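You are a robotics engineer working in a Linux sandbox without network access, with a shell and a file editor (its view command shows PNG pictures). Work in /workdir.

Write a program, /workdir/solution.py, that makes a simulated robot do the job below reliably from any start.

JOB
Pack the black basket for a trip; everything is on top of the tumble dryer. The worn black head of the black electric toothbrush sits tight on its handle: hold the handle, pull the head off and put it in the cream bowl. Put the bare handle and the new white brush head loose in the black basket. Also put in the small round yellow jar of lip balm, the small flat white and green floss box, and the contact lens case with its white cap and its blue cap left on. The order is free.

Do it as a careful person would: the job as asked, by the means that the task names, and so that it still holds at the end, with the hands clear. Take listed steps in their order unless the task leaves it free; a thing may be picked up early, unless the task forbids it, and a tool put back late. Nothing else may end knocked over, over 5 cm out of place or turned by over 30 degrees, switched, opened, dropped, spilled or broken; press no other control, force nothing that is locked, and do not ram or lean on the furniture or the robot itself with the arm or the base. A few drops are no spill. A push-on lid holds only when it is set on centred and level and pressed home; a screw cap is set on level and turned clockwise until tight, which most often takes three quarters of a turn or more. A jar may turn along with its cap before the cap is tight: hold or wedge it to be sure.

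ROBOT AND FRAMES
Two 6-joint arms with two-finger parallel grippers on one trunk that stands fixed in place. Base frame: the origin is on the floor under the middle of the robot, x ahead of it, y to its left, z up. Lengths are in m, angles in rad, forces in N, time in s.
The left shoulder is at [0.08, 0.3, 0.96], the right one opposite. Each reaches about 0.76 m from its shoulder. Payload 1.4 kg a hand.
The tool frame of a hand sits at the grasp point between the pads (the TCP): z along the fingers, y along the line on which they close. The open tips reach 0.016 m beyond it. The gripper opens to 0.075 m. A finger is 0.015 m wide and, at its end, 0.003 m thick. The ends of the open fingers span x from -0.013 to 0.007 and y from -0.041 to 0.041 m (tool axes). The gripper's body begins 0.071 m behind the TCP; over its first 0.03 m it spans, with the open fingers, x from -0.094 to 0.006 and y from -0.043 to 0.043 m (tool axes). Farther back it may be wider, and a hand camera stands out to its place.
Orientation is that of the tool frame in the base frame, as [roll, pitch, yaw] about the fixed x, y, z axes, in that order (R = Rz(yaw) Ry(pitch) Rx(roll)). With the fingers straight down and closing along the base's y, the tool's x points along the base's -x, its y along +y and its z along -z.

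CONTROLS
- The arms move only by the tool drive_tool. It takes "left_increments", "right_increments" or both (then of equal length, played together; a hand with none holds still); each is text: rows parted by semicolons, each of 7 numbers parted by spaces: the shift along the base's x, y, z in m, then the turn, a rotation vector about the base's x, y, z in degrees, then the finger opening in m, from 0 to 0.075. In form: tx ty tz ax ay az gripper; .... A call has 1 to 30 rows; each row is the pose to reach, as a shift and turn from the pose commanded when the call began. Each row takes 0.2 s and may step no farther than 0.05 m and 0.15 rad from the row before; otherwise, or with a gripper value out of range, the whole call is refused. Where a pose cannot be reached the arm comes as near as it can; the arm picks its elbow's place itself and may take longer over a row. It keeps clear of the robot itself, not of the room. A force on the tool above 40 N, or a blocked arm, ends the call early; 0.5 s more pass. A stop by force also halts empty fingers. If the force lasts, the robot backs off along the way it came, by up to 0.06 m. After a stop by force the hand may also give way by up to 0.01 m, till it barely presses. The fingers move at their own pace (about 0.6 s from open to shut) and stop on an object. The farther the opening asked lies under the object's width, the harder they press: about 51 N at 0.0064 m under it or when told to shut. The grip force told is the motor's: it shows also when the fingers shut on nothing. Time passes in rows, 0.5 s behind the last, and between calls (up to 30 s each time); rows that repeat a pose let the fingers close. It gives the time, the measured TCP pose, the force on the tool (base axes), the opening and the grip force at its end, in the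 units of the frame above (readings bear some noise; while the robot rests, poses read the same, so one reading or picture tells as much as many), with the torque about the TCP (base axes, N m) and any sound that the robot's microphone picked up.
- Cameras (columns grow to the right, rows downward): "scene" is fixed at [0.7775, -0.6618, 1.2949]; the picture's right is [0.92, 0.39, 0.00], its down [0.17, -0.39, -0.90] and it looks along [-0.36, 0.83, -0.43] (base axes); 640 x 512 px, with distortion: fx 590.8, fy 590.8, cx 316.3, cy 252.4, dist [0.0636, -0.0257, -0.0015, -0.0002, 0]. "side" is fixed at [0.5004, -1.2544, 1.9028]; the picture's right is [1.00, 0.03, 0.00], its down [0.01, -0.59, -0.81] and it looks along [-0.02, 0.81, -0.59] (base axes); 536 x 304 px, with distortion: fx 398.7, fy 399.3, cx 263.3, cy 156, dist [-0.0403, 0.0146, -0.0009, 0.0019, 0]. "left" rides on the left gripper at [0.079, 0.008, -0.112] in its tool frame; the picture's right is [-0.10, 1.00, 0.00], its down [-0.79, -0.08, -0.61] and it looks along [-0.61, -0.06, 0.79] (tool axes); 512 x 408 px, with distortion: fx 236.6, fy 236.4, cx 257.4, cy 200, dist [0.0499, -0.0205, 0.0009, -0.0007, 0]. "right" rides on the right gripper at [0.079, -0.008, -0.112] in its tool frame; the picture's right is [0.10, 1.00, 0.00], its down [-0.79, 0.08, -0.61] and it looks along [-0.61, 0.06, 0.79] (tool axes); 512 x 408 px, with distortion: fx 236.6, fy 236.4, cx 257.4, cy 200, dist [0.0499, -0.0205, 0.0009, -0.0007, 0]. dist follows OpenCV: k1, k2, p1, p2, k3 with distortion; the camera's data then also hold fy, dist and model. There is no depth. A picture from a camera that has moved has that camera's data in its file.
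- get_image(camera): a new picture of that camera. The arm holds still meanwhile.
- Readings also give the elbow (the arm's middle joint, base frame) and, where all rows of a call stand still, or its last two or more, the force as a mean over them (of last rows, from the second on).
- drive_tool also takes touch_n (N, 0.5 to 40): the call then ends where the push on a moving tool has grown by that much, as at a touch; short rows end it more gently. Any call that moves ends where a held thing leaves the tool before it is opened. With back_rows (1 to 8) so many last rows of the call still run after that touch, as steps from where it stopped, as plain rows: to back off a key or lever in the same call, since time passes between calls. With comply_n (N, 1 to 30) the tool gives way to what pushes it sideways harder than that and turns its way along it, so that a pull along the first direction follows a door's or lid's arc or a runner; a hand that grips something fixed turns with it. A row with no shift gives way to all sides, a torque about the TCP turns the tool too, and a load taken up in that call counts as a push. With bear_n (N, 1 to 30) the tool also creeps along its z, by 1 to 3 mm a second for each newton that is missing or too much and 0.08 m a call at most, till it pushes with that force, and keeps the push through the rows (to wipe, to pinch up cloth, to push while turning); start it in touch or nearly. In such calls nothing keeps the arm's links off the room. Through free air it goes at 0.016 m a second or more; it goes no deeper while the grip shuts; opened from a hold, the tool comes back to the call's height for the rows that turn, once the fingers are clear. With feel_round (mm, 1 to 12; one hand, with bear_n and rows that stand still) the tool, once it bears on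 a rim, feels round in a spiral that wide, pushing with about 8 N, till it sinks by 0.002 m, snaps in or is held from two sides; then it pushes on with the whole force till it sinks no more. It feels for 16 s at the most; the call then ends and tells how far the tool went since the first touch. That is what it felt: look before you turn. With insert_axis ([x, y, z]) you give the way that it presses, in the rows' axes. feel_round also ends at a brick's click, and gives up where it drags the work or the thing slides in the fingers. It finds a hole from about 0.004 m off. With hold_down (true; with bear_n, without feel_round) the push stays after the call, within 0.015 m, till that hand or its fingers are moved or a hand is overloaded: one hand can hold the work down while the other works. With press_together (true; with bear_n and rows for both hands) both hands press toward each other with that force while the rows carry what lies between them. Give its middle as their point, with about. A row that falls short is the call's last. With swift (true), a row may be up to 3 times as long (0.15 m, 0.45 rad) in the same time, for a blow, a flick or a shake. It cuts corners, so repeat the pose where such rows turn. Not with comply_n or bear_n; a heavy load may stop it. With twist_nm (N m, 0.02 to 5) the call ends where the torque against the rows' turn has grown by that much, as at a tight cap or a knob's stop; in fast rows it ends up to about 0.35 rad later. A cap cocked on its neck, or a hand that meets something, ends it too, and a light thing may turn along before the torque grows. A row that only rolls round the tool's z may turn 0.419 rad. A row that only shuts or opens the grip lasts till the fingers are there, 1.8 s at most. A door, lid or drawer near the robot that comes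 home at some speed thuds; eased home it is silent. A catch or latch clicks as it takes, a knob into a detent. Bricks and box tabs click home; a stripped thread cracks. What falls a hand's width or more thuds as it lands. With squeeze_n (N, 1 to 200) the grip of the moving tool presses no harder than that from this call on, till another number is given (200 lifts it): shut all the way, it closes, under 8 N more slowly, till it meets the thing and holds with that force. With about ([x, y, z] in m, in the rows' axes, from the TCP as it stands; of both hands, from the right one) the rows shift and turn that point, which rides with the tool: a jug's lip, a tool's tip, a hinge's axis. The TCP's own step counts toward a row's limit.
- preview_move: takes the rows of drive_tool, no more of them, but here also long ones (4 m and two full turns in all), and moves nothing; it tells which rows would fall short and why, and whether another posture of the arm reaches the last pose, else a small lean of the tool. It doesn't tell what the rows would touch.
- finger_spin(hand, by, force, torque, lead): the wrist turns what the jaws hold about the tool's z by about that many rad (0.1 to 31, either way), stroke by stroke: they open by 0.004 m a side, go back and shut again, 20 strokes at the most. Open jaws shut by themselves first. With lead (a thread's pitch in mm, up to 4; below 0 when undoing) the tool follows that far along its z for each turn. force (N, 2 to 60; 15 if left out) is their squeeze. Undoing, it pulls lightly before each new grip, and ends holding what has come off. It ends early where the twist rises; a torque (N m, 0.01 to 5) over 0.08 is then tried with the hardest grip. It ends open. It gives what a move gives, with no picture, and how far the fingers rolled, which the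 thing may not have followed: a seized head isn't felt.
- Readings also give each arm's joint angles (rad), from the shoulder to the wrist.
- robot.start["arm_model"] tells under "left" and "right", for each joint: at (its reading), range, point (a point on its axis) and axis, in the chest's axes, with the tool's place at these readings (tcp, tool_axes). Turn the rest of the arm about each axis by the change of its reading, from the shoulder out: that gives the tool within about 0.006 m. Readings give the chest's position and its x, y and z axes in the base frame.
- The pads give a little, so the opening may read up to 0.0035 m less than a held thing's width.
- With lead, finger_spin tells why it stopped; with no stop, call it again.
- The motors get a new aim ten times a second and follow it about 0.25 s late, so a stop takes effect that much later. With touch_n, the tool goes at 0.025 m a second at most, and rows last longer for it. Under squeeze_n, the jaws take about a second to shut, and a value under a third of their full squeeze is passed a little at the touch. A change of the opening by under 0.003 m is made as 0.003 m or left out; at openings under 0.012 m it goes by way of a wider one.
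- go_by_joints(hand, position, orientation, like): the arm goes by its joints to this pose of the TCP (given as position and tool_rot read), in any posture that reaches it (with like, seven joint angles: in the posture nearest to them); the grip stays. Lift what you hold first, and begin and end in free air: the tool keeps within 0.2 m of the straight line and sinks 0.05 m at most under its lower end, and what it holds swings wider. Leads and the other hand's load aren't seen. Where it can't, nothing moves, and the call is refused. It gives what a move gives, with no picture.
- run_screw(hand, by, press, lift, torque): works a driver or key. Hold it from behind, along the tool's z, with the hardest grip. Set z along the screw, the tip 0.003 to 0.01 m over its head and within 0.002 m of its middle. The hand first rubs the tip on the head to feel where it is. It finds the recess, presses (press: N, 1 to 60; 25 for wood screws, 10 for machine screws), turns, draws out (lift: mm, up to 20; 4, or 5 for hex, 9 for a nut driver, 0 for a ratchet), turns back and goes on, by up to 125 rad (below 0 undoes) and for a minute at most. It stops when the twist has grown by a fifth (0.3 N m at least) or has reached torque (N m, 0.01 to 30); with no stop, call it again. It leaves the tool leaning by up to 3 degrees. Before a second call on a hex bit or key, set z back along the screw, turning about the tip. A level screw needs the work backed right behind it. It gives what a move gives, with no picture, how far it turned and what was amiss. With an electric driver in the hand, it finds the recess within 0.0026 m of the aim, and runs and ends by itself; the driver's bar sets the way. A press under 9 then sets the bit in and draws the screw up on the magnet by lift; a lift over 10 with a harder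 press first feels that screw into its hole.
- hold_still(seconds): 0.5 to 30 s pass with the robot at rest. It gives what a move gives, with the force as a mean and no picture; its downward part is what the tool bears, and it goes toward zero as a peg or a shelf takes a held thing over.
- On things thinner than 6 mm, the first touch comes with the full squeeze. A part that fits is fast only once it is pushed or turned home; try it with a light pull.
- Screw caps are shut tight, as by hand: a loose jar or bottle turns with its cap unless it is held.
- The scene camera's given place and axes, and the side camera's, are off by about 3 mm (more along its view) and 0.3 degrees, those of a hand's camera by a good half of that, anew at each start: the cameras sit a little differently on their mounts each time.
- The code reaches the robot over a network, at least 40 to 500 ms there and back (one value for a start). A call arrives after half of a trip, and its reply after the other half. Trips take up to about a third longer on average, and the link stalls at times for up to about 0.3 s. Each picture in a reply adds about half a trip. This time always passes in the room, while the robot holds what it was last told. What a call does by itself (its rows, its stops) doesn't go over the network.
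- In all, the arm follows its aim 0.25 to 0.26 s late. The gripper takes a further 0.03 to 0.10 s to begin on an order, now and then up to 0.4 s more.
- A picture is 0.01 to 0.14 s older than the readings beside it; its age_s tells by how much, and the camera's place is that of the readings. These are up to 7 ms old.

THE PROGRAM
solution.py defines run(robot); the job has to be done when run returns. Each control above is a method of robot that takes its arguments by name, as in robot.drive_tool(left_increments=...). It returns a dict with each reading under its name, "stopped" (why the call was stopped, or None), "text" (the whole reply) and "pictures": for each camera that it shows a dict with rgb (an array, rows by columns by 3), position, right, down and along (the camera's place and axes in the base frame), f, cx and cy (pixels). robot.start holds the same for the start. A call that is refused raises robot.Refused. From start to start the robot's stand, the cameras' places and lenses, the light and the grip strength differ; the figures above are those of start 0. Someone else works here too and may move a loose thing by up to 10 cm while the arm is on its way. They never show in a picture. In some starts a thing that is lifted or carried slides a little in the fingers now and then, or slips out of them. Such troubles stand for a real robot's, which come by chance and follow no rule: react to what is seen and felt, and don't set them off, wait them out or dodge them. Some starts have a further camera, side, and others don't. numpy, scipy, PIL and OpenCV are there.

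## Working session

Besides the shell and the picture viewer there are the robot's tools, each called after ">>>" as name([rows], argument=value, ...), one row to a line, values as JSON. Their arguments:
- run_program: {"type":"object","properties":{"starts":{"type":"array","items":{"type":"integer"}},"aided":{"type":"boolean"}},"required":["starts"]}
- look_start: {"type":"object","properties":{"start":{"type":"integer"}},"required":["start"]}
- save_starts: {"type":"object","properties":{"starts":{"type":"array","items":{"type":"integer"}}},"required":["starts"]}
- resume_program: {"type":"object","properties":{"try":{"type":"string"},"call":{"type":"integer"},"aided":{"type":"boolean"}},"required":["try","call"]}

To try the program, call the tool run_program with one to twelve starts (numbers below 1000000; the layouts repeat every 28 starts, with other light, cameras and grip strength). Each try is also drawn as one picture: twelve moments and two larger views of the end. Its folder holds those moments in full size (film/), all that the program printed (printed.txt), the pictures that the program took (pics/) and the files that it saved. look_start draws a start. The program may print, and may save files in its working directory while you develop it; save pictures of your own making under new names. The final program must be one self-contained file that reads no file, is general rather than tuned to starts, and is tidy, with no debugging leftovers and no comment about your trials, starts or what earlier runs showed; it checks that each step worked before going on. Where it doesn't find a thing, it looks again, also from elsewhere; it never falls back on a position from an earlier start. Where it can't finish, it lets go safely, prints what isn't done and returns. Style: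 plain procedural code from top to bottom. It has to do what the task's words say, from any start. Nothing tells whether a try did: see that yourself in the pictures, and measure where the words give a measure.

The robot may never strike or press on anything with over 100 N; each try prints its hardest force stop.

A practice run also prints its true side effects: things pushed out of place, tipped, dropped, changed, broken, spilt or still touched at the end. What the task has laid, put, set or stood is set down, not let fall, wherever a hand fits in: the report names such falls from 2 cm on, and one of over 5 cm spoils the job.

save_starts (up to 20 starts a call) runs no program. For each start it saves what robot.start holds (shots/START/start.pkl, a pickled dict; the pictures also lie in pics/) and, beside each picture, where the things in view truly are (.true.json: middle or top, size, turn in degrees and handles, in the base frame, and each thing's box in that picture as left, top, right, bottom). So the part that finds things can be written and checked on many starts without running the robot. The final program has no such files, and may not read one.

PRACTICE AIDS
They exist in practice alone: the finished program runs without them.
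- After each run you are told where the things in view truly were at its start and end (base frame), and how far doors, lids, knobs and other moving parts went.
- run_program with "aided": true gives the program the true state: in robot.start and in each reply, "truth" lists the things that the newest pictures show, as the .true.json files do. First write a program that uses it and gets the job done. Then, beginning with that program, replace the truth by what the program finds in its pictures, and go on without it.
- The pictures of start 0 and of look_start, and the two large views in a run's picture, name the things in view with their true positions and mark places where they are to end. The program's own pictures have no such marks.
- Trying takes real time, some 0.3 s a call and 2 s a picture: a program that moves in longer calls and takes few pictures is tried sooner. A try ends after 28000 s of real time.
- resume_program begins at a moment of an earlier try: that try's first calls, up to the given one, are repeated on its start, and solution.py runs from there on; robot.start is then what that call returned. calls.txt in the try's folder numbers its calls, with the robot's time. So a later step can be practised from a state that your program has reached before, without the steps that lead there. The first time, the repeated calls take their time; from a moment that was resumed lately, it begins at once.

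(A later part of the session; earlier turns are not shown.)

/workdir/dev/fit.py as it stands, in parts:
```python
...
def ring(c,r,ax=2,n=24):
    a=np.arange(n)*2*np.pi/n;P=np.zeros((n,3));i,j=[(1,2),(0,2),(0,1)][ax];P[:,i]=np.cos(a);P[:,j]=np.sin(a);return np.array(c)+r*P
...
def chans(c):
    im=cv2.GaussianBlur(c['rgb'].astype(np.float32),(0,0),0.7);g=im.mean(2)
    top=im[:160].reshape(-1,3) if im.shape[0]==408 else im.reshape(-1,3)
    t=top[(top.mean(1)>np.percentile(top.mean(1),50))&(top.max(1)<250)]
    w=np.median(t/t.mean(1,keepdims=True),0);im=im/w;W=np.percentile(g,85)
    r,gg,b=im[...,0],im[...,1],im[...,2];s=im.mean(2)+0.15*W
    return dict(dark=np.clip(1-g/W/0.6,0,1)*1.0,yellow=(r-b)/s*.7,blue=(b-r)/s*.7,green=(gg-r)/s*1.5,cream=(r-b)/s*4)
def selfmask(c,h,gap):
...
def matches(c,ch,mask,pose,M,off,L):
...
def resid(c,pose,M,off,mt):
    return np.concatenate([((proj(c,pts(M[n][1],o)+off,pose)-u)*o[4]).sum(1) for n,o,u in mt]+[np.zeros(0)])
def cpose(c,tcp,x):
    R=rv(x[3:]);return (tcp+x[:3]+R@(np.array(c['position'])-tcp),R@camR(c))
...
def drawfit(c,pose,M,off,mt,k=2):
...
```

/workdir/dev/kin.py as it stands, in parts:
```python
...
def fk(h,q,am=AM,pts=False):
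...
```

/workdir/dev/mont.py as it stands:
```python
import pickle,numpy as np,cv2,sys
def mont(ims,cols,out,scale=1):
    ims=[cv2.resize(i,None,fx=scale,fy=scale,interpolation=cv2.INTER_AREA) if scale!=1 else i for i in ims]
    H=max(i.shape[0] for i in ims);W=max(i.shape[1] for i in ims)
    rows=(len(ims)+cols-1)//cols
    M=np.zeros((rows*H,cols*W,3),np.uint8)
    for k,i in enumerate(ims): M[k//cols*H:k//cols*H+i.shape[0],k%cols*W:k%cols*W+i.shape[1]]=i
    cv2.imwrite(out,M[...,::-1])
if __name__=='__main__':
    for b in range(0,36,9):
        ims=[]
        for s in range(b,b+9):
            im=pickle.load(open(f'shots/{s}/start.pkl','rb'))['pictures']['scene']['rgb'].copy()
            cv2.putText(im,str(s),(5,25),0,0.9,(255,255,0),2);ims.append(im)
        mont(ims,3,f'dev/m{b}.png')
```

```bash
cd /workdir/dev; cat > shape2.py <<'E'
from fit import *
import kin,fit,sys
S,D=pickle.load(open('D2.pkl','rb'))
S.update(tl=.19,tw=.1,bh=.09,jr=.018,jh=.026,cr=.015,ch=.016,wh=.046,mx=.22,my=-.18,mh=.096,bz=0.,mz=0.)
def models(s):
    M=fit.models(s)
    o=np.array([.026,.14,.0155]);X=lambda x:np.array([x,0,x*0.0087])+o
    M['brush'][1][0]=np.concatenate([ring(X(x),r,0) for x,r in((s['hx0'],s['hs']),(s['sh'],s['h0']),(-.045,s['h1']),(0.02,s['h2']),(s['hx1']-.003,s['h3']),(s['hx1'],s['h3']-.003))])
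    return M
keys=[k for k in S if k not in('hx0','tx','bx','lx0','lz0','bh','jh','ch','wh','mx','my','mh','bz','mz')]
G={}
for d in D:
    d['ch']=chans(d['c']);d['mask']=selfmask(d['c'],d['h'],d['r'][d['h']+'_finger_gap'])
    q=np.array(d['r'][d['h']+'_joint angles']);p,R,P,A=kin.fk(d['h'],q,d['am'],True);i=[0,1,3,4,5,6]
    d['J']=np.r_[np.cross(A[i],p-P[i]).T,A[i].T];d['fkerr']=p-d['tcp'];d['y']=np.zeros(6)
    G.setdefault((d['run'],d['h']),dict(ds=[],z=None))['ds'].append(d)
print(np.abs([d['fkerr'] for d in D]).max(0))
for g in G.values():
    A=np.concatenate([d['J']*np.array([100]*3+[57]*3)[:,None] for d in g['ds']]);b=np.concatenate([d['x']*np.array([100]*3+[57]*3) for d in g['ds']])
    g['z']=np.r_[np.linalg.lstsq(A,b,rcond=None)[0],0,0]
def pose(d,z):
    q=np.array(d['r'][d['h']+'_joint angles']);p0,R0=kin.fk(d['h'],q,d['am']);q[[0,1,3,4,5,6]]+=z[:6];p1,R1=kin.fk(d['h'],q,d['am'])
    return np.r_[p1-p0,Rot.from_matrix(R1@R0.T).as_rotvec()]
def res(d,M,x,b):
    e=resid(d['c'],cpose(d['c'],d['tcp'],x),M,d['off'],d['mt'])
    return e+np.concatenate([np.full(len(u),b[0] if M[n][0]=='dark' else b[1]) for n,o,u in d['mt']])
PS=np.array([.001]*3+[.003]*3)*float(sys.argv[1])
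for it in range(8):
    M=models(S);Ms=[models(dict(S,**{k:S[k]+1e-4})) for k in keys];K=len(keys);N=K+8*len(G)+6*len(D)
    H=np.zeros((N,N));gr=np.zeros(N);H[range(K),range(K)]=1/.002**2;tot=[];n=0
    for gi,g in enumerate(G.values()):
        iz=K+8*gi+np.arange(8);pr=1/np.array([.06]*6+[.4,.4])**2;H[iz,iz]+=pr;gr[iz]+=pr*g['z']
        for d in g['ds']:
            iy=K+8*len(G)+6*n+np.arange(6);n+=1;d['iy']=iy;H[iy,iy]+=1/PS**2;gr[iy]+=d['y']/PS**2
            MM={k:v for k,v in M.items() if k in(('basket','brush','lid','bowl') if d['h']=='left' else('basket','jar','blue','mug')) and not(k=='lid' and d['run']=='004_start1')}
            x=pose(d,g['z'])+d['y'];b=g['z'][6:];d['x']=x
            d['mt']=matches(d['c'],d['ch'],d['mask'],cpose(d['c'],d['tcp'],x),MM,d['off'],6 if it<2 else 3)
            e=res(d,M,x,b);w=1/(1+(e/.6)**2)/.5**2/3*np.concatenate([np.full(len(u),.15 if n_=='brush' else 1) for n_,o,u in d['mt']]);tot.append(np.median(abs(e)))
            Js=np.stack([(res(d,m,x,b)-e)/1e-4 for m in Ms],1);Jx=np.stack([(res(d,M,x+1e-4*v,b)-e)/1e-4 for v in np.eye(6)],1);Jb=np.stack([res(d,M,x,b+v)-e for v in np.eye(2)],1)
            J=np.c_[Js,Jx@d['J'],Jb,Jx];ii=np.r_[np.arange(K),iz,iy];H[np.ix_(ii,ii)]+=J.T@(w[:,None]*J);gr[ii]+=J.T@(w*e)
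    dx=-np.linalg.solve(H,gr)
    for k,v in zip(keys,dx):S[k]+=v
    for gi,g in enumerate(G.values()): g['z']+=dx[K+8*gi:K+8*gi+8]
    for d in D:d['y']+=dx[d['iy']]
print(np.mean(tot))
print({k:float(round(v*1000,1)) for k,v in S.items()})
for k,g in G.items(): print(k,np.degrees(g['z'][:6]).round(1),g['z'][6:].round(2),(np.mean([d['x'][:3] for d in g['ds']],0)*1000).round(1),(np.std([d['x'][:3] for d in g['ds']],0)*1000).round(1))
Y=np.array([d['y'] for d in D]);print('resid std',(Y.std(0)*[1e3,1e3,1e3,57,57,57]).round(2))
from mont import mont
mont([drawfit(d['c'],cpose(d['c'],d['tcp'],d['x']),models(S),d['off'],d['mt'],3)[:640,200:1150] for d in [D[i] for i in(20,27,52,61)]],2,'v.png')
E
python3 shape2.py 0.05; python3 shape2.py 1
```

```text
[0.00047085 0.0007439  0.00084192]
0.9097641729656367
{'bl': 170.4, 'bw': 81.2, 'br': 5.6, 'tl': 187.6, 'tw': 98.4, 'tr': 0.4, 'bh': 90.0, 'jr': 17.5, 'jh': 26.0, 'cr': 15.0, 'ch': 16.0, 'h0': 11.7, 'h1': 14.3, 'h2': 13.4, 'h3': 12.2, 's0': 6.0, 's1': 3.2, 'hx0': -75.0, 'hx1': 74.7, 'tipx': -150.4, 'tipr': 6.1, 'lx0': 16.0, 'lx1': 24.0, 'lw': 42.1, 'lz0': 0.0, 'lz1': 13.8, 'wr': 48.5, 'wb': 32.0, 'wm': 42.4, 'wh': 46.0, 'm0': 32.2, 'm1': 32.6, 'mh': 96.0, 'mx': 220.0, 'my': -180.0, 'tx': 0.0, 'sh': -70.6, 'hs': 5.3, 'bx': 0.0, 'bz': 0.0, 'mz': 0.0}
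('004_start1', 'left') [-0.2 -1.8  1.6 -2.5 -0.5  0.5] [-0.52 -1.31] [ 3.  -0.7  4. ] [0.4 0.3 1.7]
('004_start1', 'right') [ 1.6  2.5 -3.9  3.3  4.2 -1.8] [-0.43 -0.88] [ 1.9 -0.6 -0.3] [1.3 0.8 1.6]
('004_start3', 'left') [-1.1  0.2  0.5  0.3 -3.1 -3.2] [-0.39 -1.46] [-2.6  2.4 -4.1] [0.9 0.8 0.4]
('004_start3', 'right') [ 0.1 -0.3  0.7 -0.9 -0.3  1.8] [-1.35 -1.39] [ 0.5  3.1 -0.7] [0.5 0.2 0.4]
('004_start5', 'left') [-0.3 -1.1  1.8 -2.  -0.6  1.5] [-0.43 -1.66] [ 0.5 -1.4 -1.1] [0.5 0.2 0.9]
('004_start5', 'right') [-0.9  0.9 -1.8  3.  -1.9  1.6] [-0.85 -0.95] [-4.8 -2.4  0.7] [0.4 0.4 1.4]
('004_start6', 'left') [ 0.2 -0.8  1.6 -1.1  0.5  2.4] [-0.49 -1.85] [-1.7 -0.8 -1.6] [0.7 0.4 0.4]
('004_start6', 'right') [-0.3 -1.   1.  -2.7 -1.1  4.2] [-0.97 -0.81] [5.8 5.6 4.5] [1.3 0.7 1.8]
resid std [0.02 0.02 0.02 0.   0.   0.  ]
[0.00047085 0.0007439  0.00084192]
0.285979169114574
{'bl': 169.4, 'bw': 79.7, 'br': 1.8, 'tl': 188.3, 'tw': 97.9, 'tr': 4.7, 'bh': 90.0, 'jr': 17.5, 'jh': 26.0, 'cr': 15.0, 'ch': 16.0, 'h0': 11.8, 'h1': 13.6, 'h2': 13.1, 'h3': 12.0, 's0': 5.9, 's1': 3.1, 'hx0': -75.0, 'hx1': 75.4, 'tipx': -149.9, 'tipr': 6.1, 'lx0': 16.0, 'lx1': 24.4, 'lw': 42.2, 'lz0': 0.0, 'lz1': 14.0, 'wr': 48.1, 'wb': 32.1, 'wm': 42.3, 'wh': 46.0, 'm0': 30.2, 'm1': 33.8, 'mh': 96.0, 'mx': 220.0, 'my': -180.0, 'tx': 0.0, 'sh': -70.6, 'hs': 5.6, 'bx': 0.0, 'bz': 0.0, 'mz': 0.0}
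('004_start1', 'left') [-0.2 -2.1  1.9 -2.6 -0.4  0.7] [-0.45 -1.31] [ 2.  -0.8  4.5] [0.2 0.9 1.1]
('004_start1', 'right') [ 1.6  2.5 -3.2  2.2  4.2 -1.9] [-0.56 -0.95] [ 3.6  0.5 -2.6] [1.3 1.7 1.1]
('004_start3', 'left') [-1.5  0.8 -0.   0.4 -3.6 -3.9] [-0.4  -1.74] [-0.3  3.7 -5.2] [0.8 1.4 0.5]
('004_start3', 'right') [ 0.  -0.4  1.  -1.3 -0.3  1.6] [-1.01 -1.31] [ 0.8  2.7 -1.1] [0.8 1.2 0.7]
('004_start5', 'left') [-0.3 -1.5  2.3 -2.4 -0.6  1.5] [-0.44 -1.61] [-0.1 -1.2 -1.1] [0.4 0.8 0.8]
('004_start5', 'right') [-1.2  0.3 -0.6  2.  -2.2  1.2] [-0.72 -0.99] [-4.3 -3.6 -0.4] [0.8 1.3 1.2]
('004_start6', 'left') [-0.  -0.4  1.  -0.8  0.4  2.1] [-0.54 -1.8 ] [-0.5 -0.1 -1.6] [0.5 1.3 0.8]
('004_start6', 'right') [-0.1 -3.5  5.4 -5.9 -0.6  4.6] [-1.01 -1.33] [1.7 4.9 3.2] [1.1 1.2 2.5]
resid std [0.86 1.24 0.89 0.11 0.1  0.12]
```

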